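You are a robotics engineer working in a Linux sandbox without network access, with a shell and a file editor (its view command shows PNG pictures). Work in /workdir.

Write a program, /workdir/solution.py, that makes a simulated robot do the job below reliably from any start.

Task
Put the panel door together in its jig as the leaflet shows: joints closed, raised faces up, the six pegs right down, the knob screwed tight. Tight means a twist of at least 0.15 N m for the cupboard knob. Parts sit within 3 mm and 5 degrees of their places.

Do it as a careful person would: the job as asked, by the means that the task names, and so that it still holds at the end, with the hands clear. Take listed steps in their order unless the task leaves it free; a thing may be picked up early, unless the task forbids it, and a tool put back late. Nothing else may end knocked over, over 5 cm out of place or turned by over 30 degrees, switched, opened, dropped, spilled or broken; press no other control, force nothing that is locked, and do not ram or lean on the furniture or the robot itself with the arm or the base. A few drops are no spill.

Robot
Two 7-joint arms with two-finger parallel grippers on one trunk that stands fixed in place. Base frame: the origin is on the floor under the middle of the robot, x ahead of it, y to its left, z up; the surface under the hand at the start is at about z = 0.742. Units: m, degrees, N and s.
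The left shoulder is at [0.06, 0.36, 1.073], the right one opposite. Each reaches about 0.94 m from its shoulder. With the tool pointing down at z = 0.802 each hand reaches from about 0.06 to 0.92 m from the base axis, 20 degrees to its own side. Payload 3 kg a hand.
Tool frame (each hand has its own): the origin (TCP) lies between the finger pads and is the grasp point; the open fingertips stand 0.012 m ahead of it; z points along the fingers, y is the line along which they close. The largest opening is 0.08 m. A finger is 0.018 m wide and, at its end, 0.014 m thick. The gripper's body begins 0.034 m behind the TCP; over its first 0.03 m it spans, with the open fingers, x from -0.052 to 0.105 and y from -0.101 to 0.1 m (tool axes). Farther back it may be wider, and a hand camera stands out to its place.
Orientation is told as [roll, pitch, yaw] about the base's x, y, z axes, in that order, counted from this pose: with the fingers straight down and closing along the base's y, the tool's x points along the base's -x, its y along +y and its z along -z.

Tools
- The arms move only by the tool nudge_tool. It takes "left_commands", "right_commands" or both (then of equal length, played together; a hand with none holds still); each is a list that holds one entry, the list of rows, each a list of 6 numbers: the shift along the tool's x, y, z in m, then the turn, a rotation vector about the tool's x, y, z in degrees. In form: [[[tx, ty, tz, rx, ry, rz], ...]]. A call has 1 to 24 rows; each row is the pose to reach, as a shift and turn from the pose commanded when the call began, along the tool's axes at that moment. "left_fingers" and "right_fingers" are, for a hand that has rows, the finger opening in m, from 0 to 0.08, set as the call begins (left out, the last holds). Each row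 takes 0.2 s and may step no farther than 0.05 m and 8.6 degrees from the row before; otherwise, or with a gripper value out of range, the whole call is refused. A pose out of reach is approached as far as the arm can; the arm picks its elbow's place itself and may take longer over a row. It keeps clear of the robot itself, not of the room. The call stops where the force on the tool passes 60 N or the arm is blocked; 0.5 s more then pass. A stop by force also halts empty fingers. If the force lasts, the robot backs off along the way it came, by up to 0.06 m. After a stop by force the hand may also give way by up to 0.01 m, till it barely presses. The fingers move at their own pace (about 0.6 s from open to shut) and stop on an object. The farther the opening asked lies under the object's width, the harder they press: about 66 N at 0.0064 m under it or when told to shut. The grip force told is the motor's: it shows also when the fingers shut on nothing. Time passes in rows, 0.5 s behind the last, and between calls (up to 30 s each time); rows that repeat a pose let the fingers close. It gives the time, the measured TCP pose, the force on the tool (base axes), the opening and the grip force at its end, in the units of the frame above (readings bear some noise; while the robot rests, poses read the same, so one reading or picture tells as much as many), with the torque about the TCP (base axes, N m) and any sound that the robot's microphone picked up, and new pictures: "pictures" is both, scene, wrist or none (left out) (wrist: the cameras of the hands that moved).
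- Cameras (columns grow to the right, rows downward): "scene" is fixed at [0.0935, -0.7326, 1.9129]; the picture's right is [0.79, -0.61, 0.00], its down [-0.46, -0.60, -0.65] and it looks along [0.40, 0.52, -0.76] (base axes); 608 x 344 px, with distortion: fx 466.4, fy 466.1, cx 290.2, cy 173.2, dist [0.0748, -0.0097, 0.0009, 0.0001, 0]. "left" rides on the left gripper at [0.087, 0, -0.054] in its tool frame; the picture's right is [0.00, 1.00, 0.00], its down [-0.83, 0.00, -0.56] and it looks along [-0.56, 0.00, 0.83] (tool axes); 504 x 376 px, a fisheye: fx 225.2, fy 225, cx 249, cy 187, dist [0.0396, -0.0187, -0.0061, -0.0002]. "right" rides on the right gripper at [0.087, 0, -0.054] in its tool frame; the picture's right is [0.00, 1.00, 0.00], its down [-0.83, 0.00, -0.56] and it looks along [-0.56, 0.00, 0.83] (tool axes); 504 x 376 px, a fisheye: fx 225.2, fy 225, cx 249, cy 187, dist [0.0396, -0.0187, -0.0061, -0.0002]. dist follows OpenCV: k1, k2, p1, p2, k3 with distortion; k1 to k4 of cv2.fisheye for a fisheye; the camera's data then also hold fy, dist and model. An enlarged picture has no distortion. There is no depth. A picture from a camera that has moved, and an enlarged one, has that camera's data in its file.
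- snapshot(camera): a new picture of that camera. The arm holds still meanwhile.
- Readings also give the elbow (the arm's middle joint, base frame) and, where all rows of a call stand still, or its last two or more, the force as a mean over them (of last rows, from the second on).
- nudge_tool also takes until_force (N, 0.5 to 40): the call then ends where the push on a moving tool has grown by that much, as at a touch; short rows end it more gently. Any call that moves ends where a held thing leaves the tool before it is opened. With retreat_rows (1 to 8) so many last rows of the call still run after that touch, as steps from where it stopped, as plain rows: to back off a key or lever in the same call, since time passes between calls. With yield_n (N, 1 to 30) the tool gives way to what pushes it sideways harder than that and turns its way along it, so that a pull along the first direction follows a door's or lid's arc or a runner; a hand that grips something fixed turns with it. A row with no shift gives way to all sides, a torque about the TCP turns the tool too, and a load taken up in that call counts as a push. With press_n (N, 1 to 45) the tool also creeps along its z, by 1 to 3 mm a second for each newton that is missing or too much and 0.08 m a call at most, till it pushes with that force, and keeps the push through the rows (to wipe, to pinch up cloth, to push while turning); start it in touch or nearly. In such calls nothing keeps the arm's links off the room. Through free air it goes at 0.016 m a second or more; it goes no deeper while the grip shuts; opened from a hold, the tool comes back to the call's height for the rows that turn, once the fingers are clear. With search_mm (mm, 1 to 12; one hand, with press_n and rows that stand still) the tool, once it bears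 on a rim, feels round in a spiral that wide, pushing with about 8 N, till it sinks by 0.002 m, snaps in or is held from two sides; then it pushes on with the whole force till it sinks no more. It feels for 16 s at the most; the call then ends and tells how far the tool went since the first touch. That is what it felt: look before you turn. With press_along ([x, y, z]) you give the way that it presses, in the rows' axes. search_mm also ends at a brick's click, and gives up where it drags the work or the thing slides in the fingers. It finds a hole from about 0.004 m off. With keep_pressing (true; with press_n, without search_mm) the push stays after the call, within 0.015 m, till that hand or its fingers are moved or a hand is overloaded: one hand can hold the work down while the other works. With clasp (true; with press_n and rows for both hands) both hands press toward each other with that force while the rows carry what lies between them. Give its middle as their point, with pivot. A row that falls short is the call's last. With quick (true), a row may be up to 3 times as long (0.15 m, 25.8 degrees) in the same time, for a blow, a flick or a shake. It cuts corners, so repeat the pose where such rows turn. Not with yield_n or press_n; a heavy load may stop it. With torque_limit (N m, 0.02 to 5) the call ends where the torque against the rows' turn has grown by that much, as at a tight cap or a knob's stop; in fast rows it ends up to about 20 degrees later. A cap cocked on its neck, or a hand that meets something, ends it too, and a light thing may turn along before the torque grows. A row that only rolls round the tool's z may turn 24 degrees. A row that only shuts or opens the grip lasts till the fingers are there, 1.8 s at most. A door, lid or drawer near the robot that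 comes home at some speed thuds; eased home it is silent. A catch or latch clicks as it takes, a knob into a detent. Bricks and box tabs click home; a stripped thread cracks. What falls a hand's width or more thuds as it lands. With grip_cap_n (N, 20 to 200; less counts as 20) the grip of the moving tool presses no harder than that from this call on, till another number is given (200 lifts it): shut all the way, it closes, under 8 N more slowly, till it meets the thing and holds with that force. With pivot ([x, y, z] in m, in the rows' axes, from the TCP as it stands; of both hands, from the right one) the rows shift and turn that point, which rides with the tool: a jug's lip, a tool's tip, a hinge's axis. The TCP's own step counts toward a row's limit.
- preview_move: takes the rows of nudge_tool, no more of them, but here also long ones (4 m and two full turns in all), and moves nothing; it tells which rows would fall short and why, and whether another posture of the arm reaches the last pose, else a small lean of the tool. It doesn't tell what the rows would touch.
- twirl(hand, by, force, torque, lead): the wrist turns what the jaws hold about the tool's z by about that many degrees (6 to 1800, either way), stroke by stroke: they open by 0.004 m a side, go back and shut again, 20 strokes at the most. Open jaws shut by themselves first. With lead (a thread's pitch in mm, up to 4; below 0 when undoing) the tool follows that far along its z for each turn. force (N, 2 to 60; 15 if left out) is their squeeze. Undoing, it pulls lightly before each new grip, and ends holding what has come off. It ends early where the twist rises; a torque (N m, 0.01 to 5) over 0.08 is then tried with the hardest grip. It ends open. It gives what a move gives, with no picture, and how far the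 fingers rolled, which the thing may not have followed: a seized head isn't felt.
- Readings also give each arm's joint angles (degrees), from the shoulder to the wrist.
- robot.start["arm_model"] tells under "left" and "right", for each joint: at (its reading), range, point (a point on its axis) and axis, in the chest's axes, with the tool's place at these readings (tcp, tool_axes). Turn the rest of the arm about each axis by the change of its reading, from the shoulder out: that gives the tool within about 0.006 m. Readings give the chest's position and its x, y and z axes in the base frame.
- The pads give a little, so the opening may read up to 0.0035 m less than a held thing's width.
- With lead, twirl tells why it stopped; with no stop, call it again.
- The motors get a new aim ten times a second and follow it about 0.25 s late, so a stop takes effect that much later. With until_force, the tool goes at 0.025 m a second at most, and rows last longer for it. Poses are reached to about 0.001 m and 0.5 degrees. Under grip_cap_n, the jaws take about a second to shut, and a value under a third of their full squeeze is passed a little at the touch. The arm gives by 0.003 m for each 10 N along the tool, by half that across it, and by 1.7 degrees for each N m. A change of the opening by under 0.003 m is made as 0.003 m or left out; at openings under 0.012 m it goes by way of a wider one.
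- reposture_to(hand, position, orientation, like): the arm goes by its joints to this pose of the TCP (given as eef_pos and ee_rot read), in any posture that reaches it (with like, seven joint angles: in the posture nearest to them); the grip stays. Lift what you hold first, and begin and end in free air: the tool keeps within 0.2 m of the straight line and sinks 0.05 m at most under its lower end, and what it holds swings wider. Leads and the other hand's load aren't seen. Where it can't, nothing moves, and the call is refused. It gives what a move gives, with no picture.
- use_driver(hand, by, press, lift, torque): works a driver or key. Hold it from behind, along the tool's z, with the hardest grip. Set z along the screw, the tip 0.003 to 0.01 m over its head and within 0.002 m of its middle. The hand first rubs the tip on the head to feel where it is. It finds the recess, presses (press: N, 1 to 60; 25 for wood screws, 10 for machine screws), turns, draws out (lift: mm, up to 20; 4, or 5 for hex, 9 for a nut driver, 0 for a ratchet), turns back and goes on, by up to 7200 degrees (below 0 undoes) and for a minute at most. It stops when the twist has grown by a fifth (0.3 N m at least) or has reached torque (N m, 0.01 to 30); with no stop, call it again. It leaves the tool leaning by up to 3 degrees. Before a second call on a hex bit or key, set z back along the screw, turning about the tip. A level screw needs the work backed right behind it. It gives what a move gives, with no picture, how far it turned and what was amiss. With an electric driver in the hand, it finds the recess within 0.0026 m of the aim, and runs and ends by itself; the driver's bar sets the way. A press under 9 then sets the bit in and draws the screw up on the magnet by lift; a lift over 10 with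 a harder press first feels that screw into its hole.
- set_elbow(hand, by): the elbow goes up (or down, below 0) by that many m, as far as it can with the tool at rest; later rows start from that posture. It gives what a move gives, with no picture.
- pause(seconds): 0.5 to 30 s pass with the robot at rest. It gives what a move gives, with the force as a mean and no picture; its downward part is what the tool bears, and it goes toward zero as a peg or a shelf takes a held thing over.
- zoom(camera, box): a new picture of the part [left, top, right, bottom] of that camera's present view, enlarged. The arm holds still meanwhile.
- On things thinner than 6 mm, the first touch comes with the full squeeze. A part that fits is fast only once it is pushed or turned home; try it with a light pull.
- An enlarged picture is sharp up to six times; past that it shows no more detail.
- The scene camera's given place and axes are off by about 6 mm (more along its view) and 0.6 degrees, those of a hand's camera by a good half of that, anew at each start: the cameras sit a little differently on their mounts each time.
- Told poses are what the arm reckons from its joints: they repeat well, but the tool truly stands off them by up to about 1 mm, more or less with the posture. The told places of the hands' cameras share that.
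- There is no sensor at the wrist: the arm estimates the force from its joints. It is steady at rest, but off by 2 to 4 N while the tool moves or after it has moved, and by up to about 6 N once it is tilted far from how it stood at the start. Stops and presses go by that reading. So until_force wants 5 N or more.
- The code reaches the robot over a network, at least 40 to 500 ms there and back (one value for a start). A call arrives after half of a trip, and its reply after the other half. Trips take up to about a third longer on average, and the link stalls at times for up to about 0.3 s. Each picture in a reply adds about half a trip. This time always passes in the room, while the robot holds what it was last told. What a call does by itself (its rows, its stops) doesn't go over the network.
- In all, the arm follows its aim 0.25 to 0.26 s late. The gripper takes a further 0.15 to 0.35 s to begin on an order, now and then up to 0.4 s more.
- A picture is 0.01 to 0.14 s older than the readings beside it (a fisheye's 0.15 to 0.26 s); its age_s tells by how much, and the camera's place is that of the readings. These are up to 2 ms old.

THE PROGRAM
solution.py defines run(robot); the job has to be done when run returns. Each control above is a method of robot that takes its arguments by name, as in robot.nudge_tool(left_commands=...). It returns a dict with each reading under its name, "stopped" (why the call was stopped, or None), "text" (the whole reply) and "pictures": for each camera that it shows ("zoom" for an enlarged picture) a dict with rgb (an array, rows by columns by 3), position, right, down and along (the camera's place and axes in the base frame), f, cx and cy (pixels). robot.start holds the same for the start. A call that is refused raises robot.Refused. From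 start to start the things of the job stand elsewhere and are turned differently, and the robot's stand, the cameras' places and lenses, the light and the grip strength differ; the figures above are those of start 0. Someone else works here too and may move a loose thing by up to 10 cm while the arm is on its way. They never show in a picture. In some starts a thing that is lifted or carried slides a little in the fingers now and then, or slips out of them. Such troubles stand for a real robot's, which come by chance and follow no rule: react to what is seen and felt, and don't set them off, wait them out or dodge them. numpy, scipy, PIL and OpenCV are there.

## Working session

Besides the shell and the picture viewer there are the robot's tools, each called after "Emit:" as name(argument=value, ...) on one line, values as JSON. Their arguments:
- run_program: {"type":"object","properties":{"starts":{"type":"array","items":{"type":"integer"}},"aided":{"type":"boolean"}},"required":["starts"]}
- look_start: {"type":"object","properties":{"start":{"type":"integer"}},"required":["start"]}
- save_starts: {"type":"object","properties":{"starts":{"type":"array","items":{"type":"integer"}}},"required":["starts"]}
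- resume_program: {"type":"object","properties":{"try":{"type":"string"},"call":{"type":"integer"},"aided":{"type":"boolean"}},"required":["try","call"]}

Start 0 reads:
time_s: 0.0
left_eef_pos: [0.4868, 0.3927, 1.0137]
left_ee_rot: [0.0, 0.0, 0.0]
left_wrist_force: [0.0, 0.0, 0.0]
left_torque: [0.0, 0.0, 0.0]
left_gripper_width: 0.08
left_finger_force: 0.0
left_joint angles: [-4.0, -16.3, -0.4, 145.5, -0.2, 50.8, -4.3]
left_elbow: [0.0498, 0.3599, 1.3989]
right_eef_pos: [0.4076, -0.049, 1.1032]
right_ee_rot: [0.0, 0.0, 0.0]
right_wrist_force: [0.0, 0.0, 0.0]
right_torque: [0.0, 0.0, 0.0]
right_gripper_width: 0.08
right_finger_force: 0.1
right_joint angles: [32.6, -15.5, 8.6, 130.6, 2.5, 64.7, 39.8]
right_elbow: [0.048, -0.3531, 1.3989]
chest position: [-0.0001, -0.0001, 1.0731]
chest axes: [[1.0, 0.0, 0.0], [0.0, 1.0, 0.0], [0.0, 0.0, 1.0]]
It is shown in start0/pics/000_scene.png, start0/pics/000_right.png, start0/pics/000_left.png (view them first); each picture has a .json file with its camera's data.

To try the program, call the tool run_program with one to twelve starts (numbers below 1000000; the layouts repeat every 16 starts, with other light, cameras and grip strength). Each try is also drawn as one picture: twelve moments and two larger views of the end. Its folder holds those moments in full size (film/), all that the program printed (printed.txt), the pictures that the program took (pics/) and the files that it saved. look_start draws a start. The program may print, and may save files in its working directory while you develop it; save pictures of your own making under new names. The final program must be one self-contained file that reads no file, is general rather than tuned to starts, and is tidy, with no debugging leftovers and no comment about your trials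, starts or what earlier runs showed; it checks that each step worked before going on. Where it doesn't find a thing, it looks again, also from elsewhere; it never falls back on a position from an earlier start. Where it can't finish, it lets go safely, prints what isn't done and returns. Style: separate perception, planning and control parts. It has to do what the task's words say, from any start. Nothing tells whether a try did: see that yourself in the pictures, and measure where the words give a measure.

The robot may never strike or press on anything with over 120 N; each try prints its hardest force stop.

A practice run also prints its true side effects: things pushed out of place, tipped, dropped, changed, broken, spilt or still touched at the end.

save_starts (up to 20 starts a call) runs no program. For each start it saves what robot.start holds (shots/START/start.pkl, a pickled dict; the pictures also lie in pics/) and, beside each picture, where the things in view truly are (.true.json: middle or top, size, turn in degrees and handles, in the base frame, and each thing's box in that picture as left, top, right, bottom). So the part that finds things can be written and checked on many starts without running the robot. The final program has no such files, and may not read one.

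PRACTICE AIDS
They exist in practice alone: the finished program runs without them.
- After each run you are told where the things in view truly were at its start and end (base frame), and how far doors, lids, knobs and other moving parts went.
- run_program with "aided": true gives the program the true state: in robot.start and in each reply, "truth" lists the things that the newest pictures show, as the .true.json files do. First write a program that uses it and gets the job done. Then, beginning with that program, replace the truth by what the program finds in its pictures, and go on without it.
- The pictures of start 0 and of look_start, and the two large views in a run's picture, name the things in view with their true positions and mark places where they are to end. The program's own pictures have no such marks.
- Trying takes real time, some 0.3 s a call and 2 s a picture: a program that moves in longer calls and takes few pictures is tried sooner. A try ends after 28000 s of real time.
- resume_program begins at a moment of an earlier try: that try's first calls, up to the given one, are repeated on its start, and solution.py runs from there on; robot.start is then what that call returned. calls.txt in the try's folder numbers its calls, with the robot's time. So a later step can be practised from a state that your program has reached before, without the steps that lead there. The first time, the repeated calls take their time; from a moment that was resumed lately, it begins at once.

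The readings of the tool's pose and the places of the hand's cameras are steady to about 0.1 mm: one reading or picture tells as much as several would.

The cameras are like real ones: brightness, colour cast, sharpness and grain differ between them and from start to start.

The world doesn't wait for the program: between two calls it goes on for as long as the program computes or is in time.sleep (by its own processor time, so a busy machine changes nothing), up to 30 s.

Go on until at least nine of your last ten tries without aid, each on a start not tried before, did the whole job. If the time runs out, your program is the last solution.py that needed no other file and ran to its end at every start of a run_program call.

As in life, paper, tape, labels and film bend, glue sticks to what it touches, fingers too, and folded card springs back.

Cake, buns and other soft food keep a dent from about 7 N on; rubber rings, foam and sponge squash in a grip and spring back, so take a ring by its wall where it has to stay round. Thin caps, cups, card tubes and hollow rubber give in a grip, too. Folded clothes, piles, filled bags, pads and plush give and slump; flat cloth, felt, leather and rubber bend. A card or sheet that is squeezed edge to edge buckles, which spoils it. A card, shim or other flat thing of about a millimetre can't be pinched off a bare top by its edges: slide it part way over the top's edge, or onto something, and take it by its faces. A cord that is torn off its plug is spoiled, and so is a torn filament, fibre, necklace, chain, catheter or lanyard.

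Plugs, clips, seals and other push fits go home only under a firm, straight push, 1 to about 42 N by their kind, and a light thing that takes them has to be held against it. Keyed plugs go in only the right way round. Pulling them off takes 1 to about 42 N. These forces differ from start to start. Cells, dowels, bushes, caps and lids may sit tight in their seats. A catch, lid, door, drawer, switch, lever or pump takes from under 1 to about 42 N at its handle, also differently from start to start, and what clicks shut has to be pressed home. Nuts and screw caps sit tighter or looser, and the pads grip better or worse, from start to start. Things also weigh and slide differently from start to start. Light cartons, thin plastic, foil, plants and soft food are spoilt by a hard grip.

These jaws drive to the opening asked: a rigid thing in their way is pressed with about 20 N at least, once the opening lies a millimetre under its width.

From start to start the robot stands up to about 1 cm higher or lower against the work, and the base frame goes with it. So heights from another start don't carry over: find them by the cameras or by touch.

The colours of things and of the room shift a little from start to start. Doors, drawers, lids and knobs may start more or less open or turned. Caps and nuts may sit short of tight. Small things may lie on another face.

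```bash
cd /workdir; ls -laR . | head -50; cat start0/pics/*.json; nproc; free -g; python3 -c "import cv2, scipy, numpy; print(cv2.__version__, scipy.__version__, numpy.__version__)"
```

```text
.:
total 16
drwxr-xr-x  4 agent agent 4096 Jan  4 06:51 .
drwxr-xr-x 22 root  root  4096 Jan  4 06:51 ..
drwxr-xr-x  2 agent agent 4096 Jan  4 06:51 pics
drwxr-xr-x  3 agent agent 4096 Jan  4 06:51 start0

./pics:
total 8
drwxr-xr-x 2 agent agent 4096 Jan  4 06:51 .
drwxr-xr-x 4 agent agent 4096 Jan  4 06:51 ..

./start0:
total 12
drwxr-xr-x 3 agent agent 4096 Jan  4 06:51 .
drwxr-xr-x 4 agent agent 4096 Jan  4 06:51 ..
drwxr-xr-x 2 agent agent 4096 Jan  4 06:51 pics

./start0/pics:
total 912
drwxr-xr-x 2 agent agent   4096 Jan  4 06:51 .
drwxr-xr-x 3 agent agent   4096 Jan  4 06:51 ..
-rw-r--r-- 1 agent agent    274 Jan  1  1970 000_left.json
-rw-r--r-- 1 agent agent 290271 Jan  1  1970 000_left.png
-rw-r--r-- 1 agent agent    273 Jan  1  1970 000_right.json
-rw-r--r-- 1 agent agent 269389 Jan  1  1970 000_right.png
-rw-r--r-- 1 agent agent    276 Jan  1  1970 000_scene.json
-rw-r--r-- 1 agent agent 350591 Jan  1  1970 000_scene.png
{"position": [0.3995, 0.3941, 1.0669], "right": [-0.0002, 1.0, 0.0008], "down": [0.8263, -0.0003, 0.5632], "along": [0.5632, 0.0008, -0.8263], "f": 225.2, "cx": 249.0, "cy": 187.0, "fy": 225.0, "dist": [0.0396, -0.0187, -0.0061, -0.0002], "model": "fisheye", "age_s": 0.233}{"position": [0.3197, -0.0496, 1.1567], "right": [0.0002, 1.0, 0.0002], "down": [0.8266, -0.0002, 0.5629], "along": [0.5629, 0.0001, -0.8266], "f": 225.2, "cx": 249.0, "cy": 187.0, "fy": 225.0, "dist": [0.0396, -0.0187, -0.0061, -0.0002], "model": "fisheye", "age_s": 0.23}{"position": [0.0935, -0.7326, 1.9129], "right": [0.7931, -0.6091, 0.0], "down": [-0.4619, -0.6015, -0.6518],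 "along": [0.397, 0.5169, -0.7584], "f": 466.4, "cx": 290.2, "cy": 173.2, "fy": 466.1, "dist": [0.0748, -0.0097, 0.0009, 0.0001, 0], "model": "radial", "age_s": 0.031}2
               total        used        free      shared  buff/cache   available
Mem:               3           0           3           0           0           3
Swap:              0           0           0
4.12.0 1.16.1 2.3.5
```

View /workdir/start0/pics/000_scene.png

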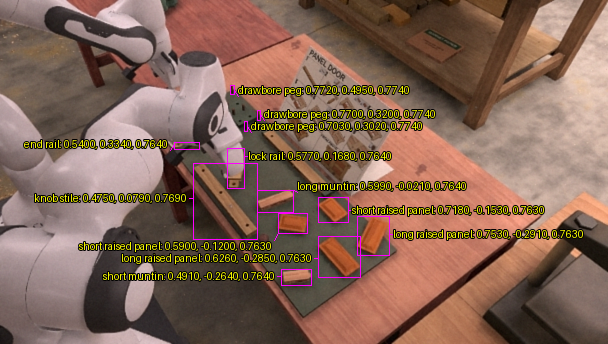

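View /workdir/start0/pics/000_right.png

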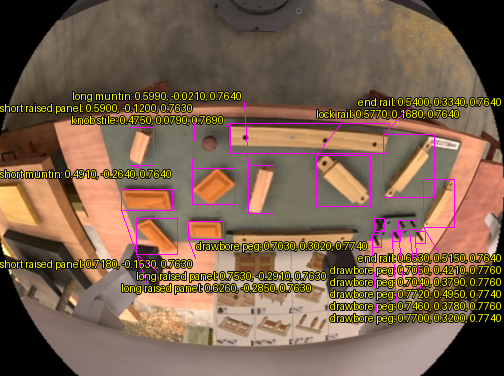

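View /workdir/start0/pics/000_left.png

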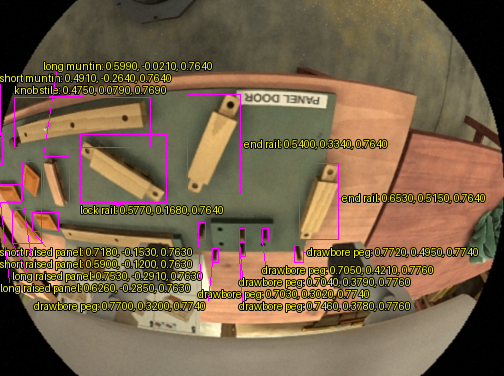

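Emit:
save_starts(starts=[0,1,2,3,4,5,6,7,8,9,10,11,12,13,14,15])

```text
shots/0: start.pkl, pics/000_scene.true.json, pics/000_right.true.json, pics/000_left.true.json
shots/1: start.pkl, pics/000_scene.true.json, pics/000_right.true.json, pics/000_left.true.json
shots/2: start.pkl, pics/000_scene.true.json, pics/000_right.true.json, pics/000_left.true.json
shots/3: start.pkl, pics/000_scene.true.json, pics/000_right.true.json, pics/000_left.true.json
shots/4: start.pkl, pics/000_scene.true.json, pics/000_right.true.json, pics/000_left.true.json
shots/5: start.pkl, pics/000_scene.true.json, pics/000_right.true.json, pics/000_left.true.json
shots/6: start.pkl, pics/000_scene.true.json, pics/000_right.true.json, pics/000_left.true.json
shots/7: start.pkl, pics/000_scene.true.json, pics/000_right.true.json, pics/000_left.true.json
shots/8: start.pkl, pics/000_scene.true.json, pics/000_right.true.json, pics/000_left.true.json
shots/9: start.pkl, pics/000_scene.true.json, pics/000_right.true.json, pics/000_left.true.json
shots/10: start.pkl, pics/000_scene.true.json, pics/000_right.true.json, pics/000_left.true.json
shots/11: start.pkl, pics/000_scene.true.json, pics/000_right.true.json, pics/000_left.true.json
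shots/12: start.pkl, pics/000_scene.true.json, pics/000_right.true.json, pics/000_left.true.json
shots/13: start.pkl, pics/000_scene.true.json, pics/000_right.true.json, pics/000_left.true.json
shots/14: start.pkl, pics/000_scene.true.json, pics/000_right.true.json, pics/000_left.true.json
shots/15: start.pkl, pics/000_scene.true.json, pics/000_right.true.json, pics/000_left.true.json
```

```bash
cd /workdir; ls -R shots | head -30; cat shots/0/pics/*right*.true.json
```

```text
shots:
0
1
10
11
12
13
14
15
2
3
4
5
6
7
8
9

shots/0:
pics
start.pkl

shots/0/pics:
000_left.json
000_left.png
000_left.true.json
000_right.json
000_right.png
000_right.true.json
000_scene.json
{"time_s": 0.0, "things": [{"name": "knob stile", "centre": [0.475, 0.079, 0.769], "size": [0.316, 0.036, 0.03], "yaw": -91.0, "tilt": 0, "foot_top_z": [0.754, 0.784], "box": [230, 123, 389, 153]}, {"name": "end rail", "centre": [0.653, 0.515, 0.764], "size": [0.036, 0.172, 0.02], "yaw": 83.0, "tilt": 0, "foot_top_z": [0.754, 0.774], "box": [423, 179, 454, 227]}, {"name": "lock rail", "centre": [0.577, 0.168, 0.764], "size": [0.044, 0.172, 0.02], "yaw": -38.0, "tilt": 0, "foot_top_z": [0.754, 0.774], "box": [316, 155, 370, 206]}, {"name": "end rail", "centre": [0.54, 0.334, 0.764], "size": [0.036, 0.172, 0.02], "yaw": -116.0, "tilt": 0, "foot_top_z": [0.754, 0.774], "box": [383, 134, 434, 197]}, {"name": "short raised panel", "centre": [0.718, -0.153, 0.763], "size": [0.081, 0.055, 0.018], "yaw": -91.0, "tilt": 0, "foot_top_z": [0.754, 0.772], "box": [188, 221, 223, 239]}, {"name": "short raised panel", "centre": [0.59, -0.12, 0.763], "size": [0.081, 0.055, 0.018], "yaw": -47.0, "tilt": 0, "foot_top_z": [0.754, 0.772], "box": [192, 168, 235, 204]}, {"name": "short muntin", "centre": [0.491, -0.264, 0.764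], "size": [0.081, 0.028, 0.02], "yaw": 150.0, "tilt": 0, "foot_top_z": [0.754, 0.774], "box": [129, 127, 153, 165]}, {"name": "long raised panel", "centre": [0.753, -0.291, 0.763], "size": [0.121, 0.055, 0.018], "yaw": 25.0, "tilt": 0, "foot_top_z": [0.754, 0.772], "box": [136, 218, 177, 254]}, {"name": "long raised panel", "centre": [0.626, -0.285, 0.763], "size": [0.121, 0.055, 0.018], "yaw": -91.0, "tilt": 0, "foot_top_z": [0.754, 0.772], "box": [121, 189, 172, 210]}, {"name": "long muntin", "centre": [0.599, -0.021, 0.764], "size": [0.121, 0.028, 0.02], "yaw": 167.0, "tilt": 0, "foot_top_z": [0.754, 0.774], "box": [248, 165, 273, 213]}, {"name": "drawbore peg", "centre": [0.705, 0.421, 0.776], "size": [0.01, 0.01, 0.04], "yaw": -91.0, "tilt": 0, "foot_top_z": [0.756, 0.796], "box": [409, 220, 417, 229]}, {"name": "drawbore peg", "centre": [0.704, 0.379, 0.776], "size": [0.01, 0.01, 0.04], "yaw": -91.0, "tilt": 0, "foot_top_z": [0.756, 0.796], "box": [398, 220, 407, 230]}, {"name": "drawbore peg", "centre": [0.703, 0.302, 0.774], "size": [0.01, 0.01, 0.04], "yaw": -112.0, "tilt": 0, "foot_top_z": [0.754, 0.794], "box": [374, 218, 384, 231]}, {"name": "drawbore peg", "centre": [0.772, 0.495, 0.774], "size": [0.01, 0.01, 0.04], "yaw": 20.0, "tilt": 0, "foot_top_z": [0.754, 0.794], "box": [415, 231, 425, 243]}, {"name": "drawbore peg", "centre": [0.746, 0.378, 0.776], "size": [0.01, 0.01, 0.04], "yaw": -91.0, "tilt": 0, "foot_top_z": [0.756, 0.796], "box": [392, 231, 400, 241]}, {"name": "drawbore peg", "centre": [0.77, 0.32, 0.774], "size": [0.01, 0.01, 0.04], "yaw": 125.0, "tilt": 0, "foot_top_z": [0.754, 0.794], "box": [372, 234, 381, 247]}]}
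```

```bash
cd /workdir; cat > show.py <<'E'
import json,sys,glob
for s in sys.argv[1:]:
    seen={}
    for f in sorted(glob.glob(f'shots/{s}/pics/*.true.json')):
        d=json.load(open(f))
        for k in d:
            if k not in('things','time_s'): print(k,d[k])
        for t in d['things']:
            t=dict(t); t.pop('box',None)
            seen[json.dumps(t)]=1
    print('start',s)
    for k in sorted(seen): print('  ',k)
E
python3 show.py 0 1 2
python3 -c "
import pickle
d=pickle.load(open('shots/0/start.pkl','rb'))
for k,v in d.items():
    if k=='pictures':
        for c,p in v.items(): print(c,{a:(b if a!='rgb' else b.shape) for a,b in p.items()})
    else: print(k,':',v)
"
python3 -c "
from PIL import Image
W=Image.new('RGB',(504*4,376*4))
for s in range(16):
    W.paste(Image.open(f'shots/{s}/pics/000_right.png'),(504*(s%4),376*(s//4)))
W.save('pics/all_right.png')
W=Image.new('RGB',(504*4,344*4))
for s in range(16):
    W.paste(Image.open(f'shots/{s}/pics/000_scene.png').crop((50,0,554,344)),(504*(s%4),344*(s//4)))
W.save('pics/all_scene.png')
"
```

```text
start 0
   {"name": "drawbore peg", "centre": [0.703, 0.302, 0.774], "size": [0.01, 0.01, 0.04], "yaw": -112.0, "tilt": 0, "foot_top_z": [0.754, 0.794]}
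   {"name": "drawbore peg", "centre": [0.704, 0.379, 0.776], "size": [0.01, 0.01, 0.04], "yaw": -91.0, "tilt": 0, "foot_top_z": [0.756, 0.796]}
   {"name": "drawbore peg", "centre": [0.705, 0.421, 0.776], "size": [0.01, 0.01, 0.04], "yaw": -91.0, "tilt": 0, "foot_top_z": [0.756, 0.796]}
   {"name": "drawbore peg", "centre": [0.746, 0.378, 0.776], "size": [0.01, 0.01, 0.04], "yaw": -91.0, "tilt": 0, "foot_top_z": [0.756, 0.796]}
   {"name": "drawbore peg", "centre": [0.77, 0.32, 0.774], "size": [0.01, 0.01, 0.04], "yaw": 125.0, "tilt": 0, "foot_top_z": [0.754, 0.794]}
   {"name": "drawbore peg", "centre": [0.772, 0.495, 0.774], "size": [0.01, 0.01, 0.04], "yaw": 20.0, "tilt": 0, "foot_top_z": [0.754, 0.794]}
   {"name": "end rail", "centre": [0.54, 0.334, 0.764], "size": [0.036, 0.172, 0.02], "yaw": -116.0, "tilt": 0, "foot_top_z": [0.754, 0.774]}
   {"name": "end rail", "centre": [0.653, 0.515, 0.764], "size": [0.036, 0.172, 0.02], "yaw": 83.0, "tilt": 0, "foot_top_z": [0.754, 0.774]}
   {"name": "knob stile", "centre": [0.475, 0.079, 0.769], "size": [0.316, 0.036, 0.03], "yaw": -91.0, "tilt": 0, "foot_top_z": [0.754, 0.784]}
   {"name": "lock rail", "centre": [0.577, 0.168, 0.764], "size": [0.044, 0.172, 0.02], "yaw": -38.0, "tilt": 0, "foot_top_z": [0.754, 0.774]}
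   {"name": "long muntin", "centre": [0.599, -0.021, 0.764], "size": [0.121, 0.028, 0.02], "yaw": 167.0, "tilt": 0, "foot_top_z": [0.754, 0.774]}
   {"name": "long raised panel", "centre": [0.626, -0.285, 0.763], "size": [0.121, 0.055, 0.018], "yaw": -91.0, "tilt": 0, "foot_top_z": [0.754, 0.772]}
   {"name": "long raised panel", "centre": [0.753, -0.291, 0.763], "size": [0.121, 0.055, 0.018], "yaw": 25.0, "tilt": 0, "foot_top_z": [0.754, 0.772]}
   {"name": "short muntin", "centre": [0.491, -0.264, 0.764], "size": [0.081, 0.028, 0.02], "yaw": 150.0, "tilt": 0, "foot_top_z": [0.754, 0.774]}
   {"name": "short raised panel", "centre": [0.59, -0.12, 0.763], "size": [0.081, 0.055, 0.018], "yaw": -47.0, "tilt": 0, "foot_top_z": [0.754, 0.772]}
   {"name": "short raised panel", "centre": [0.718, -0.153, 0.763], "size": [0.081, 0.055, 0.018], "yaw": -91.0, "tilt": 0, "foot_top_z": [0.754, 0.772]}
start 1
   {"name": "drawbore peg", "centre": [0.715, 0.406, 0.765], "size": [0.01, 0.01, 0.04], "yaw": -20.0, "tilt": 0, "foot_top_z": [0.745, 0.785]}
   {"name": "drawbore peg", "centre": [0.764, 0.432, 0.767], "size": [0.01, 0.01, 0.04], "yaw": -91.0, "tilt": 0, "foot_top_z": [0.747, 0.787]}
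   {"name": "drawbore peg", "centre": [0.764, 0.474, 0.767], "size": [0.01, 0.01, 0.04], "yaw": -91.0, "tilt": 0, "foot_top_z": [0.747, 0.787]}
   {"name": "drawbore peg", "centre": [0.805, 0.39, 0.767], "size": [0.01, 0.01, 0.04], "yaw": -91.0, "tilt": 0, "foot_top_z": [0.747, 0.787]}
   {"name": "drawbore peg", "centre": [0.806, 0.432, 0.767], "size": [0.01, 0.01, 0.04], "yaw": -91.0, "tilt": 0, "foot_top_z": [0.747, 0.787]}
   {"name": "drawbore peg", "centre": [0.806, 0.474, 0.767], "size": [0.01, 0.01, 0.04], "yaw": -91.0, "tilt": 0, "foot_top_z": [0.747, 0.787]}
   {"name": "end rail", "centre": [0.596, 0.512, 0.755], "size": [0.036, 0.172, 0.02], "yaw": 36.0, "tilt": 0, "foot_top_z": [0.745, 0.765]}
   {"name": "end rail", "centre": [0.63, 0.36, 0.755], "size": [0.036, 0.172, 0.02], "yaw": 89.0, "tilt": 0, "foot_top_z": [0.745, 0.765]}
   {"name": "knob stile", "centre": [0.535, 0.133, 0.76], "size": [0.316, 0.036, 0.03], "yaw": -91.0, "tilt": 0, "foot_top_z": [0.745, 0.775]}
   {"name": "lock rail", "centre": [0.685, 0.191, 0.755], "size": [0.044, 0.172, 0.02], "yaw": -23.0, "tilt": 0, "foot_top_z": [0.745, 0.765]}
   {"name": "long muntin", "centre": [0.668, 0.024, 0.755], "size": [0.121, 0.028, 0.02], "yaw": 17.0, "tilt": 0, "foot_top_z": [0.745, 0.765]}
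   {"name": "long raised panel", "centre": [0.686, -0.231, 0.754], "size": [0.121, 0.055, 0.018], "yaw": -91.0, "tilt": 0, "foot_top_z": [0.745, 0.763]}
   {"name": "long raised panel", "centre": [0.835, -0.241, 0.754], "size": [0.121, 0.055, 0.018], "yaw": 139.0, "tilt": 0, "foot_top_z": [0.745, 0.763]}
   {"name": "short muntin", "centre": [0.567, -0.224, 0.755], "size": [0.081, 0.028, 0.02], "yaw": 146.0, "tilt": 0, "foot_top_z": [0.745, 0.765]}
   {"name": "short raised panel", "centre": [0.688, -0.097, 0.754], "size": [0.081, 0.055, 0.018], "yaw": -91.0, "tilt": 0, "foot_top_z": [0.745, 0.763]}
   {"name": "short raised panel", "centre": [0.778, -0.099, 0.754], "size": [0.081, 0.055, 0.018], "yaw": -91.0, "tilt": 0, "foot_top_z": [0.745, 0.763]}
start 2
   {"name": "drawbore peg", "centre": [0.706, 0.576, 0.777], "size": [0.01, 0.01, 0.04], "yaw": -83.0, "tilt": 0, "foot_top_z": [0.757, 0.797]}
   {"name": "drawbore peg", "centre": [0.71, 0.534, 0.777], "size": [0.01, 0.01, 0.04], "yaw": -83.0, "tilt": 0, "foot_top_z": [0.757, 0.797]}
   {"name": "drawbore peg", "centre": [0.737, 0.668, 0.775], "size": [0.01, 0.01, 0.04], "yaw": 130.0, "tilt": 0, "foot_top_z": [0.755, 0.795]}
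   {"name": "drawbore peg", "centre": [0.74, 0.46, 0.775], "size": [0.01, 0.01, 0.04], "yaw": -107.0, "tilt": 0, "foot_top_z": [0.755, 0.795]}
   {"name": "drawbore peg", "centre": [0.752, 0.539, 0.777], "size": [0.01, 0.01, 0.04], "yaw": -83.0, "tilt": 0, "foot_top_z": [0.757, 0.797]}
   {"name": "drawbore peg", "centre": [0.757, 0.497, 0.777], "size": [0.01, 0.01, 0.04], "yaw": -83.0, "tilt": 0, "foot_top_z": [0.757, 0.797]}
   {"name": "end rail", "centre": [0.527, 0.658, 0.763], "size": [0.036, 0.172, 0.02], "yaw": 58.0, "tilt": 12, "foot_top_z": [0.739, 0.787]}
   {"name": "end rail", "centre": [0.635, 0.395, 0.765], "size": [0.036, 0.172, 0.02], "yaw": 105.0, "tilt": 0, "foot_top_z": [0.755, 0.775]}
   {"name": "knob stile", "centre": [0.523, 0.207, 0.77], "size": [0.316, 0.036, 0.03], "yaw": -83.0, "tilt": 0, "foot_top_z": [0.755, 0.785]}
   {"name": "lock rail", "centre": [0.539, 0.504, 0.765], "size": [0.044, 0.172, 0.02], "yaw": -90.0, "tilt": 0, "foot_top_z": [0.755, 0.775]}
   {"name": "long muntin", "centre": [0.694, -0.037, 0.765], "size": [0.121, 0.028, 0.02], "yaw": -166.0, "tilt": 0, "foot_top_z": [0.755, 0.775]}
   {"name": "long raised panel", "centre": [0.721, -0.134, 0.764], "size": [0.121, 0.055, 0.018], "yaw": -83.0, "tilt": 0, "foot_top_z": [0.755, 0.773]}
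   {"name": "long raised panel", "centre": [0.861, -0.081, 0.764], "size": [0.121, 0.055, 0.018], "yaw": 21.0, "tilt": 0, "foot_top_z": [0.755, 0.773]}
   {"name": "short muntin", "centre": [0.647, 0.271, 0.765], "size": [0.081, 0.028, 0.02], "yaw": -113.0, "tilt": 0, "foot_top_z": [0.755, 0.775]}
   {"name": "short raised panel", "centre": [0.69, 0.109, 0.764], "size": [0.081, 0.055, 0.018], "yaw": 116.0, "tilt": 0, "foot_top_z": [0.755, 0.773]}
   {"name": "short raised panel", "centre": [0.795, 0.009, 0.764], "size": [0.081, 0.055, 0.018], "yaw": -83.0, "tilt": 0, "foot_top_z": [0.755, 0.773]}
stopped : None
text : time_s: 0.0
left_eef_pos: [0.4868, 0.3927, 1.0137]
left_ee_rot: [0.0, 0.0, 0.0]
left_wrist_force: [0.0, 0.0, 0.0]
left_torque: [0.0, 0.0, 0.0]
left_gripper_width: 0.08
left_finger_force: 0.0
left_joint angles: [-4.0, -16.3, -0.4, 145.5, -0.2, 50.8, -4.3]
left_elbow: [0.0498, 0.3599, 1.3989]
right_eef_pos: [0.4076, -0.049, 1.1032]
right_ee_rot: [0.0, 0.0, 0.0]
right_wrist_force: [0.0, 0.0, 0.0]
right_torque: [0.0, 0.0, 0.0]
right_gripper_width: 0.08
right_finger_force: 0.1
right_joint angles: [32.6, -15.5, 8.6, 130.6, 2.5, 64.7, 39.8]
right_elbow: [0.048, -0.3531, 1.3989]
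chest position: [-0.0001, -0.0001, 1.0731]
chest axes: [[1.0, 0.0, 0.0], [0.0, 1.0, 0.0], [0.0, 0.0, 1.0]]
time_s : 0.0
left_eef_pos : [0.4868, 0.3927, 1.0137]
left_ee_rot : [0.0, 0.0, 0.0]
left_wrist_force : [0.0, 0.0, 0.0]
left_torque : [0.0, 0.0, 0.0]
left_gripper_width : 0.08
left_finger_force : 0.0
left_joint angles : [-4.0, -16.3, -0.4, 145.5, -0.2, 50.8, -4.3]
left_elbow : [0.0498, 0.3599, 1.3989]
right_eef_pos : [0.4076, -0.049, 1.1032]
right_ee_rot : [0.0, 0.0, 0.0]
right_wrist_force : [0.0, 0.0, 0.0]
right_torque : [0.0, 0.0, 0.0]
right_gripper_width : 0.08
right_finger_force : 0.1
right_joint angles : [32.6, -15.5, 8.6, 130.6, 2.5, 64.7, 39.8]
right_elbow : [0.048, -0.3531, 1.3989]
chest position : [-0.0001, -0.0001, 1.0731]
chest axes : [[1.0, 0.0, 0.0], [0.0, 1.0, 0.0], [0.0, 0.0, 1.0]]
scene {'position': array([ 0.0935, -0.7326,  1.9129]), 'right': array([ 0.7931, -0.6091,  0.    ]), 'down': array([-0.4619, -0.6015, -0.6518]), 'along': array([ 0.397 ,  0.5169, -0.7584]), 'f': 466.4, 'cx': 290.2, 'cy': 173.2, 'fy': 466.1, 'dist': array([ 0.0748, -0.0097,  0.0009,  0.0001,  0.    ]), 'model': 'radial', 'age_s': 0.031, 'rgb': (344, 608, 3)}
right {'position': array([ 0.3197, -0.0496,  1.1567]), 'right': array([2.e-04, 1.e+00, 2.e-04]), 'down': array([ 8.266e-01, -2.000e-04,  5.629e-01]), 'along': array([ 5.629e-01,  1.000e-04, -8.266e-01]), 'f': 225.2, 'cx': 249.0, 'cy': 187.0, 'fy': 225.0, 'dist': array([ 0.0396, -0.0187, -0.0061, -0.0002]), 'model': 'fisheye', 'age_s': 0.23, 'rgb': (376, 504, 3)}
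left {'position': array([0.3995, 0.3941, 1.0669]), 'right': array([-2.e-04,  1.e+00,  8.e-04]), 'down': array([ 8.263e-01, -3.000e-04,  5.632e-01]), 'along': array([ 5.632e-01,  8.000e-04, -8.263e-01]), 'f': 225.2, 'cx': 249.0, 'cy': 187.0, 'fy': 225.0, 'dist': array([ 0.0396, -0.0187, -0.0061, -0.0002]), 'model': 'fisheye', 'age_s': 0.233, 'rgb': (376, 504, 3)}
arm_model : {'left': {'at': [-4.0, -16.33, -0.38, 145.54, -0.18, 50.77, -4.26], 'range': [[-164.0, 164.0], [-99.0, 99.0], [-164.0, 164.0], [6.0, 174.0], [-164.0, 164.0], [-33.0, 179.0], [-209.0, 119.0]], 'point': [[0.06, 0.36, 0.0], [0.06, 0.36, 0.0], [-0.0286, 0.3538, 0.3032], [0.0503, 0.3599, 0.3264], [0.399, 0.3861, 0.1476], [0.399, 0.3861, 0.1476], [0.4868, 0.3927, 0.0407]], 'axis': [[0.0, 0.0, -1.0], [-0.0697, 0.9976, 0.0], [0.2805, 0.0196, -0.9597], [-0.076, 0.9971, -0.0018], [-0.7727, -0.0577, 0.6321], [-0.074, 0.9973, 0.0006], [-0.0004, -0.0006, 1.0]], 'slides': [False, False, False, False, False, False, False], 'tcp': [0.4868, 0.3928, -0.0593], 'tool_axes': [[-1.0, 0.0003, -0.0004], [0.0003, 1.0, 0.0006], [0.0004, 0.0006, -1.0]]}, 'right': {'at': [32.61, -15.51, 8.55, 130.63, 2.52, 64.72, 39.81], 'range': [[-164.0, 164.0], [-99.0, 99.0], [-164.0, 164.0], [6.0, 174.0], [-164.0, 164.0], [-33.0, 179.0], [-209.0, 119.0]], 'point': [[0.06, -0.36, 0.0], [0.06, -0.36, 0.0], [-0.0112, -0.4055, 0.3045], [0.0484, -0.3528, 0.3263], [0.3401, -0.1053, 0.237], [0.3401, -0.1053, 0.237], [0.4077, -0.049, 0.13]], 'axis': [[0.0, 0.0, 1.0], [-0.5389, 0.8424, 0.0], [-0.2252, -0.1441, 0.9636], [-0.6536, 0.7558, -0.0398], [0.695, 0.5786, -0.4268], [-0.6398, 0.7685, -0.0001], [0.0003, 0.0001, -1.0]], 'slides': [False, False, False, False, False, False, False], 'tcp': [0.4077, -0.049, 0.03], 'tool_axes': [[-1.0, 0.0006, -0.0003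], [0.0006, 1.0, 0.0001], [0.0003, 0.0001, -1.0]]}}
```

View /workdir/pics/all_right.png

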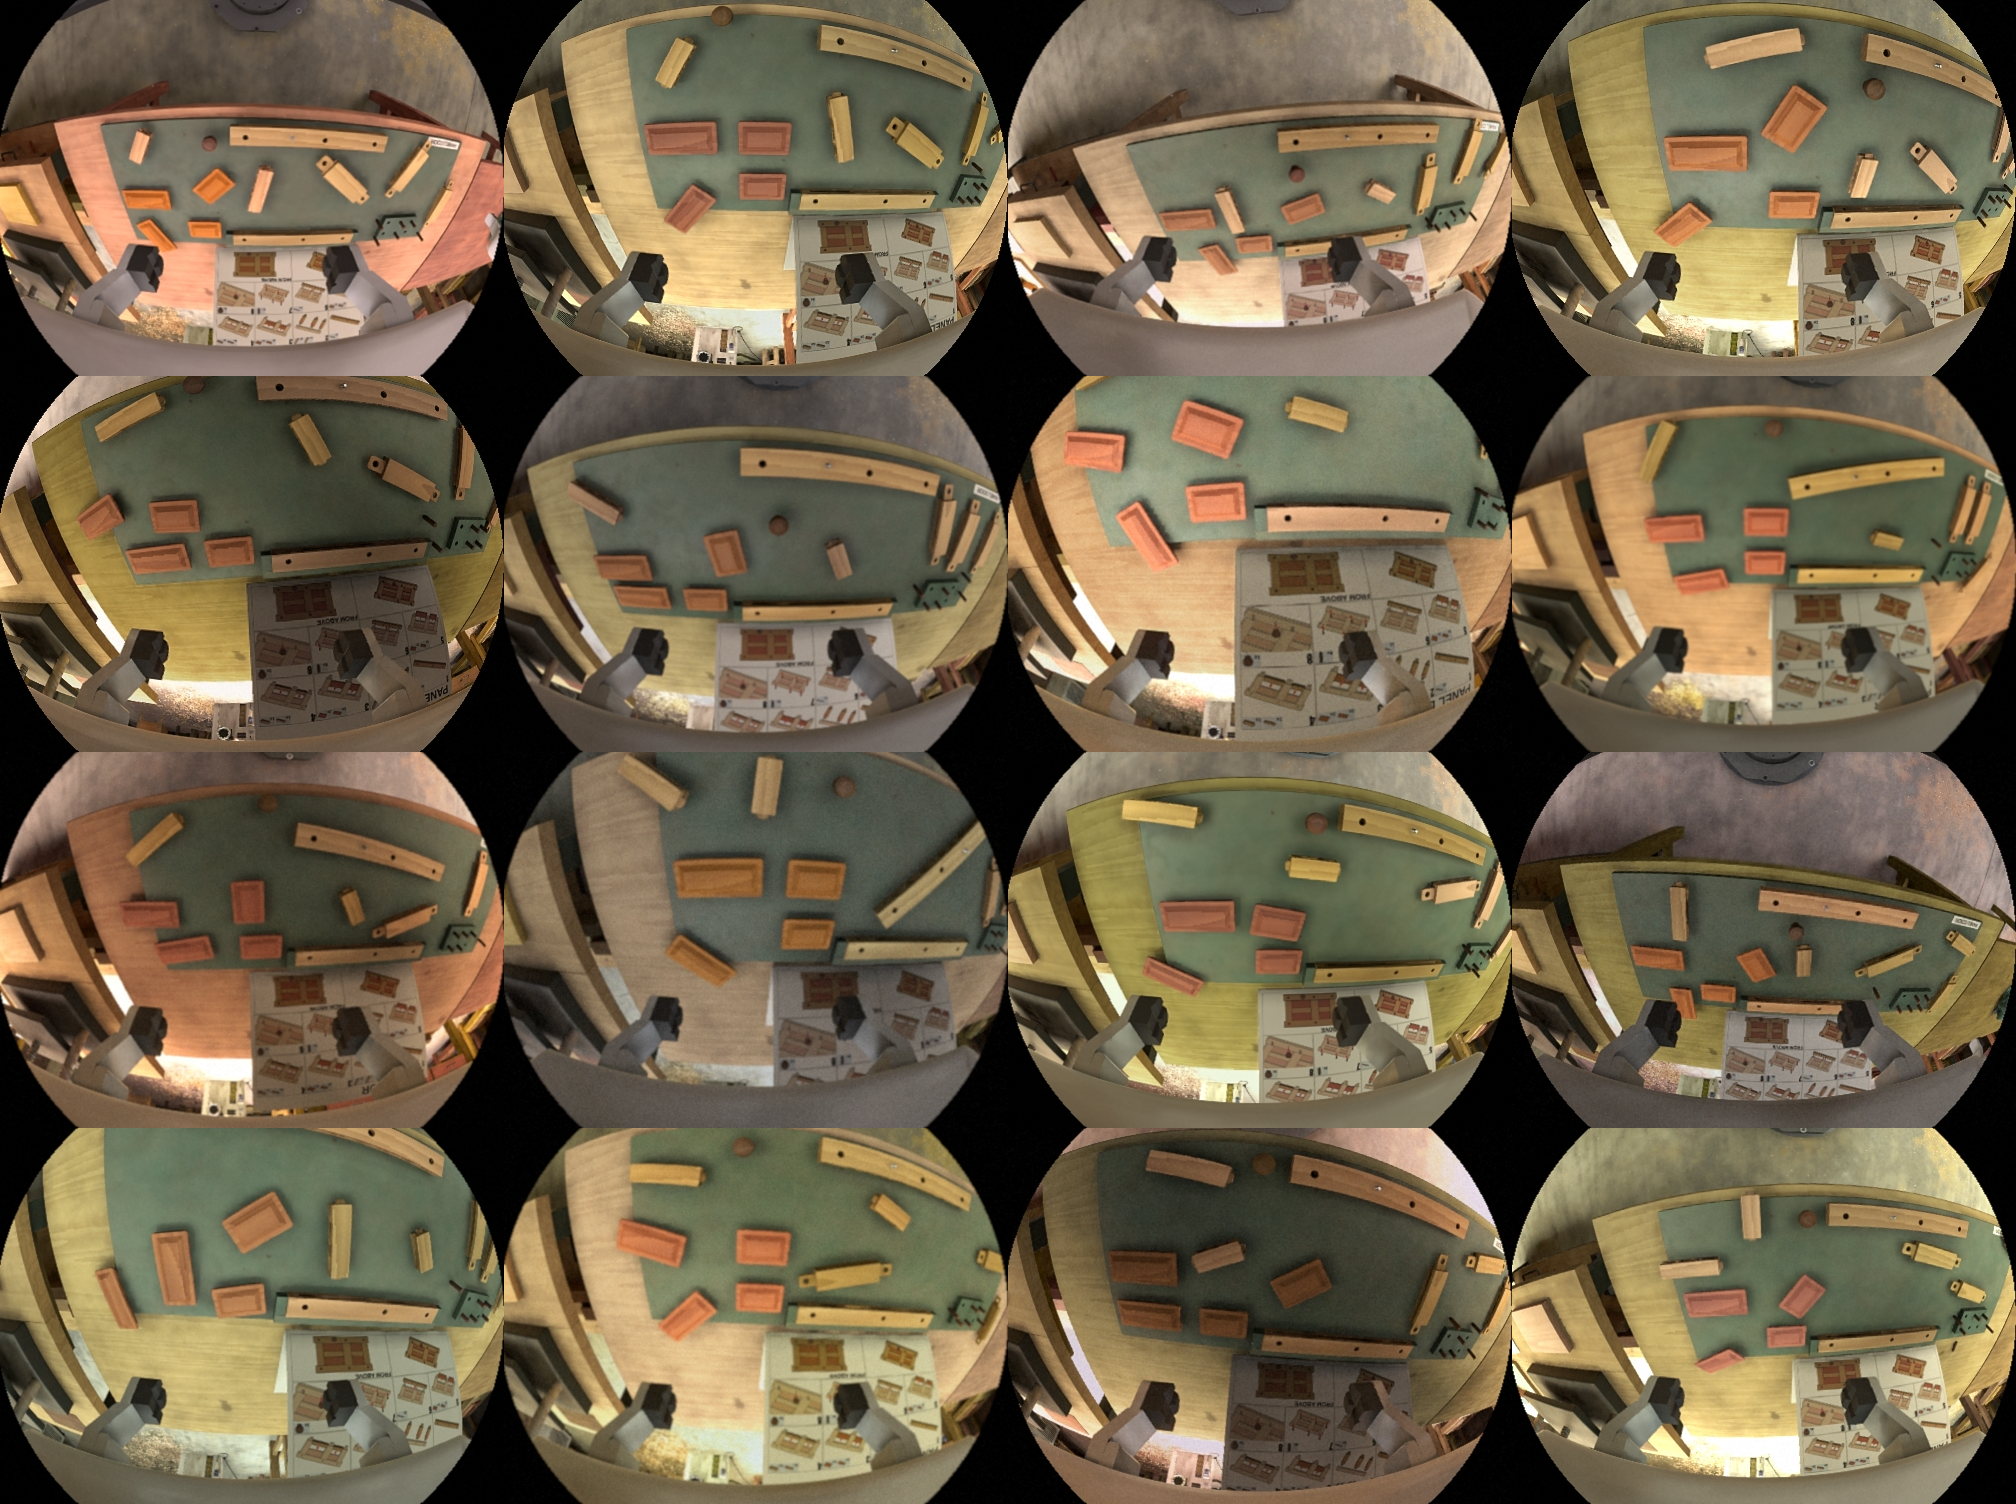

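```bash
cd /workdir; cat > solution.py <<'E'
import numpy as np
from PIL import Image
def run(robot):
    for i,b in enumerate([[280,30,420,200],[290,40,370,120],[330,70,410,150],[285,80,365,160],[320,110,400,190]]):
        r=robot.zoom(camera='scene',box=b)
        print(r['text'], {k:(v if k!='rgb' else v.shape) for k,v in r['pictures']['zoom'].items()})
    for i,b in enumerate([[280,200,470,376],[280,200,380,280],[360,200,460,280],[280,250,380,330],[360,250,460,330],[270,170,450,230]]):
        r=robot.zoom(camera='right',box=b)
        print(r['text'], {k:(v if k!='rgb' else v.shape) for k,v in r['pictures']['zoom'].items()})
E
python3 show.py 3 4 5 6 7 8 9 10 11 12 13 14 15 | grep -v '"tilt": 0,'
```

```text
start 3
start 4
   {"name": "long raised panel", "centre": [0.605, -0.27, 0.76], "size": [0.121, 0.055, 0.018], "yaw": -68.0, "tilt": 10, "foot_top_z": [0.74, 0.78]}
start 5
start 6
   {"name": "drawbore peg", "centre": [0.601, 0.59, 0.736], "size": [0.01, 0.01, 0.04], "yaw": -129.0, "tilt": 90, "foot_top_z": [0.73, 0.742]}
start 7
start 8
start 9
   {"name": "long muntin", "centre": [0.447, -0.465, 0.762], "size": [0.121, 0.028, 0.02], "yaw": -132.0, "tilt": 14, "foot_top_z": [0.74, 0.785]}
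start 10
start 11
start 12
   {"name": "end rail", "centre": [0.705, 0.536, 0.76], "size": [0.036, 0.172, 0.02], "yaw": -80.0, "tilt": 18, "foot_top_z": [0.74, 0.781]}
   {"name": "long raised panel", "centre": [0.771, -0.371, 0.759], "size": [0.121, 0.055, 0.018], "yaw": -170.0, "tilt": 16, "foot_top_z": [0.739, 0.779]}
start 13
   {"name": "end rail", "centre": [0.773, 0.515, 0.765], "size": [0.036, 0.172, 0.02], "yaw": -90.0, "tilt": 90, "foot_top_z": [0.747, 0.783]}
start 14
start 15
   {"name": "drawbore peg", "centre": [0.831, 0.427, 0.743], "size": [0.01, 0.01, 0.04], "yaw": 104.0, "tilt": 90, "foot_top_z": [0.736, 0.75]}
   {"name": "long raised panel", "centre": [0.841, -0.267, 0.759], "size": [0.121, 0.055, 0.018], "yaw": 127.0, "tilt": 15, "foot_top_z": [0.736, 0.781]}
```

Emit:
run_program(starts=[1], aided=true)

```text
start 1: the program ran to its end; ended at 2 s after 11 calls; force stops 0; side effects: none; picture: runs/002_start1/film.png
truly, at the start (base frame, m): knob stile middle [0.535, 0.133, 0.76], turned -91.0 degrees; end rail middle [0.596, 0.512, 0.755], turned 36.0 degrees; lock rail middle [0.685, 0.191, 0.755], turned -23.0 degrees; end rail middle [0.63, 0.36, 0.755], turned 89.0 degrees; short raised panel middle [0.778, -0.099, 0.754], turned -91.0 degrees; short raised panel middle [0.688, -0.097, 0.754], turned -91.0 degrees; short muntin middle [0.567, -0.224, 0.755], turned 146.0 degrees; long raised panel middle [0.835, -0.241, 0.754], turned 139.0 degrees; long raised panel middle [0.686, -0.231, 0.754], turned -91.0 degrees; long muntin middle [0.668, 0.024, 0.755], turned 17.0 degrees; drawbore peg middle [0.764, 0.474, 0.767], turned -91.0 degrees; drawbore peg middle [0.764, 0.432, 0.767], turned -91.0 degrees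; drawbore peg middle [0.715, 0.406, 0.765], turned -20.0 degrees; drawbore peg middle [0.806, 0.474, 0.767], turned -91.0 degrees; drawbore peg middle [0.806, 0.432, 0.767], turned -91.0 degrees; drawbore peg middle [0.805, 0.39, 0.767], turned -91.0 degrees
truly, at the end (base frame, m): knob stile middle [0.535, 0.133, 0.76], turned -91.0 degrees; end rail middle [0.596, 0.512, 0.755], turned 36.0 degrees; lock rail middle [0.685, 0.191, 0.755], turned -23.0 degrees; end rail middle [0.63, 0.36, 0.755], turned 89.0 degrees; short raised panel middle [0.778, -0.099, 0.754], turned -91.0 degrees; short raised panel middle [0.688, -0.097, 0.754], turned -91.0 degrees; short muntin middle [0.567, -0.224, 0.755], turned 146.0 degrees; long raised panel middle [0.835, -0.241, 0.754], turned 139.0 degrees; long raised panel middle [0.686, -0.231, 0.754], turned -91.0 degrees; long muntin middle [0.668, 0.024, 0.755], turned 17.0 degrees; drawbore peg middle [0.764, 0.474, 0.767], turned -91.0 degrees; drawbore peg middle [0.764, 0.432, 0.767], turned -91.0 degrees; drawbore peg middle [0.715, 0.406, 0.765], turned -20.0 degrees; drawbore peg middle [0.806, 0.474, 0.767], turned -91.0 degrees; drawbore peg middle [0.806, 0.432, 0.767], turned -91.0 degrees; drawbore peg middle [0.805, 0.39, 0.767], turned -91.0 degrees
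46, 608, 3)}
4.33 times; it has an f, cx and cy of its own {'position': array([0.375 , 0.6941, 1.7529]), 'right': array([-0.8905, -0.455 ,  0.    ]), 'down': array([-0.3982,  0.7795, -0.4836]), 'along': array([ 0.22  , -0.4307, -0.8753]), 'f': 1615.5, 'cx': 153.5, 'cy': 402.5, 'age_s': 0.083, 'rgb': (346, 608, 3)}
4.33 times; it has an f, cx and cy of its own {'position': array([0.375 , 0.6941, 1.7529]), 'right': array([-0.8905, -0.455 ,  0.    ]), 'down': array([-0.3982,  0.7795, -0.4836]), 'along': array([ 0.22  , -0.4307, -0.8753]), 'f': 1612.3, 'cx': 3.7, 'cy': 272.7, 'age_s': 0.09, 'rgb': (346, 608, 3)}
1.07 times; it has an f, cx and cy of its own {'position': array([ 0.5524, -0.1157,  1.088 ]), 'right': array([-7.e-04,  1.e+00,  2.e-03]), 'down': array([ 8.264e-01, -5.000e-04,  5.632e-01]), 'along': array([ 0.5632,  0.002 , -0.8264]), 'f': 241.5, 'cx': -14.2, 'cy': -14.2, 'age_s': 0.178, 'rgb': (504, 504, 3)}
4.05 times; it has an f, cx and cy of its own {'position': array([ 0.5524, -0.1157,  1.088 ]), 'right': array([-7.e-04,  1.e+00,  2.e-03]), 'down': array([ 8.264e-01, -5.000e-04,  5.631e-01]), 'along': array([ 0.5631,  0.002 , -0.8264]), 'f': 912.0, 'cx': -126.6, 'cy': 1.4, 'age_s': 0.185, 'rgb': (504, 504, 3)}
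2.42 times; it has an f, cx and cy of its own {'position': array([ 0.5524, -0.1157,  1.088 ]), 'right': array([-7.e-04,  1.e+00,  2.e-03]), 'down': array([ 8.264e-01, -5.000e-04,  5.631e-01]), 'along': array([ 0.5631,  0.002 , -0.8264]), 'f': 545.8, 'cx': -290.6, 'cy': 59.6, 'age_s': 0.192, 'rgb': (504, 504, 3)}
3.59 times; it has an f, cx and cy of its own {'position': array([ 0.5524, -0.1157,  1.088 ]), 'right': array([-7.e-04,  1.e+00,  2.e-03]), 'down': array([ 8.263e-01, -5.000e-04,  5.632e-01]), 'along': array([ 0.5632,  0.0021, -0.8263]), 'f': 808.5, 'cx': -114.5, 'cy': -202.4, 'age_s': 0.199, 'rgb': (504, 504, 3)}
1.22 times; it has an f, cx and cy of its own {'position': array([ 0.5524, -0.1157,  1.088 ]), 'right': array([-7.e-04,  1.e+00,  2.e-03]), 'down': array([ 8.263e-01, -5.000e-04,  5.632e-01]), 'along': array([ 0.5632,  0.0021, -0.8263]), 'f': 274.8, 'cx': -85.4, 'cy': -85.4, 'age_s': 0.196, 'rgb': (504, 504, 3)}
1.98 times; it has an f, cx and cy of its own {'position': array([ 0.5524, -0.1157,  1.088 ]), 'right': array([-8.e-04,  1.e+00,  2.e-03]), 'down': array([ 8.263e-01, -5.000e-04,  5.632e-01]), 'along': array([ 0.5632,  0.002 , -0.8263]), 'f': 444.8, 'cx': -41.8, 'cy': 216.0, 'age_s': 0.18, 'rgb': (504, 504, 3)}
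```

Emit:
look_start(start=1)

```text
time_s: 0.0
left_eef_pos: [0.5, 0.4495, 1.0059]
left_ee_rot: [0.0, 0.0, 0.0]
left_wrist_force: [0.0, 0.0, 0.0]
left_torque: [0.0, 0.0, 0.0]
left_gripper_width: 0.0799
left_finger_force: 0.0
left_joint angles: [-12.9, -11.9, 1.4, 142.4, 0.4, 49.6, -11.8]
left_elbow: [0.0751, 0.3612, 1.3989]
right_eef_pos: [0.6407, -0.1147, 1.0344]
right_ee_rot: [0.0, 0.0, 0.0]
right_wrist_force: [0.0, 0.0, 0.0]
right_torque: [0.0, 0.0, 0.0]
right_gripper_width: 0.0799
right_finger_force: 0.1
right_joint angles: [18.6, 16.0, 4.7, 102.9, -1.5, 61.2, 23.8]
right_elbow: [0.2151, -0.301, 1.3539]
chest position: [0.0, -0.0001, 1.0731]
chest axes: [[1.0, 0.0002, 0.0], [-0.0002, 1.0, 0.0], [0.0, 0.0, 1.0]]
pictures: runs/003_start1/pics/000_scene.png, runs/003_start1/pics/000_right.png, runs/003_start1/pics/000_left.png
```

```bash
cd /workdir; ls -R runs/002_start1; cat runs/002_start1/calls.txt
```

```text
runs/002_start1:
calls.txt
film
film.png
pics
printed.txt
solution.py

runs/002_start1/film:
00_0s.png
01_0s.png
02_0s.png
03_0s.png
04_0s.png
05_0s.png
06_2s.png
07_2s.png
08_2s.png
09_2s.png
10_2s.png
11_2s.png

runs/002_start1/pics:
000_left.json
000_left.png
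000_right.json
000_right.png
000_scene.json
000_scene.png
001_zoom.json
001_zoom.png
002_zoom.json
002_zoom.png
003_zoom.json
003_zoom.png
004_zoom.json
004_zoom.png
005_zoom.json
005_zoom.png
006_zoom.json
006_zoom.png
007_zoom.json
007_zoom.png
008_zoom.json
008_zoom.png
009_zoom.json
009_zoom.png
010_zoom.json
010_zoom.png
011_zoom.json
011_zoom.png
1 0.1 s zoom
2 0.2 s zoom
3 0.3 s zoom
4 0.5 s zoom
5 0.6 s zoom
6 0.8 s zoom
7 0.9 s zoom
8 1.0 s zoom
9 1.2 s zoom
10 1.3 s zoom
11 1.5 s zoom
```

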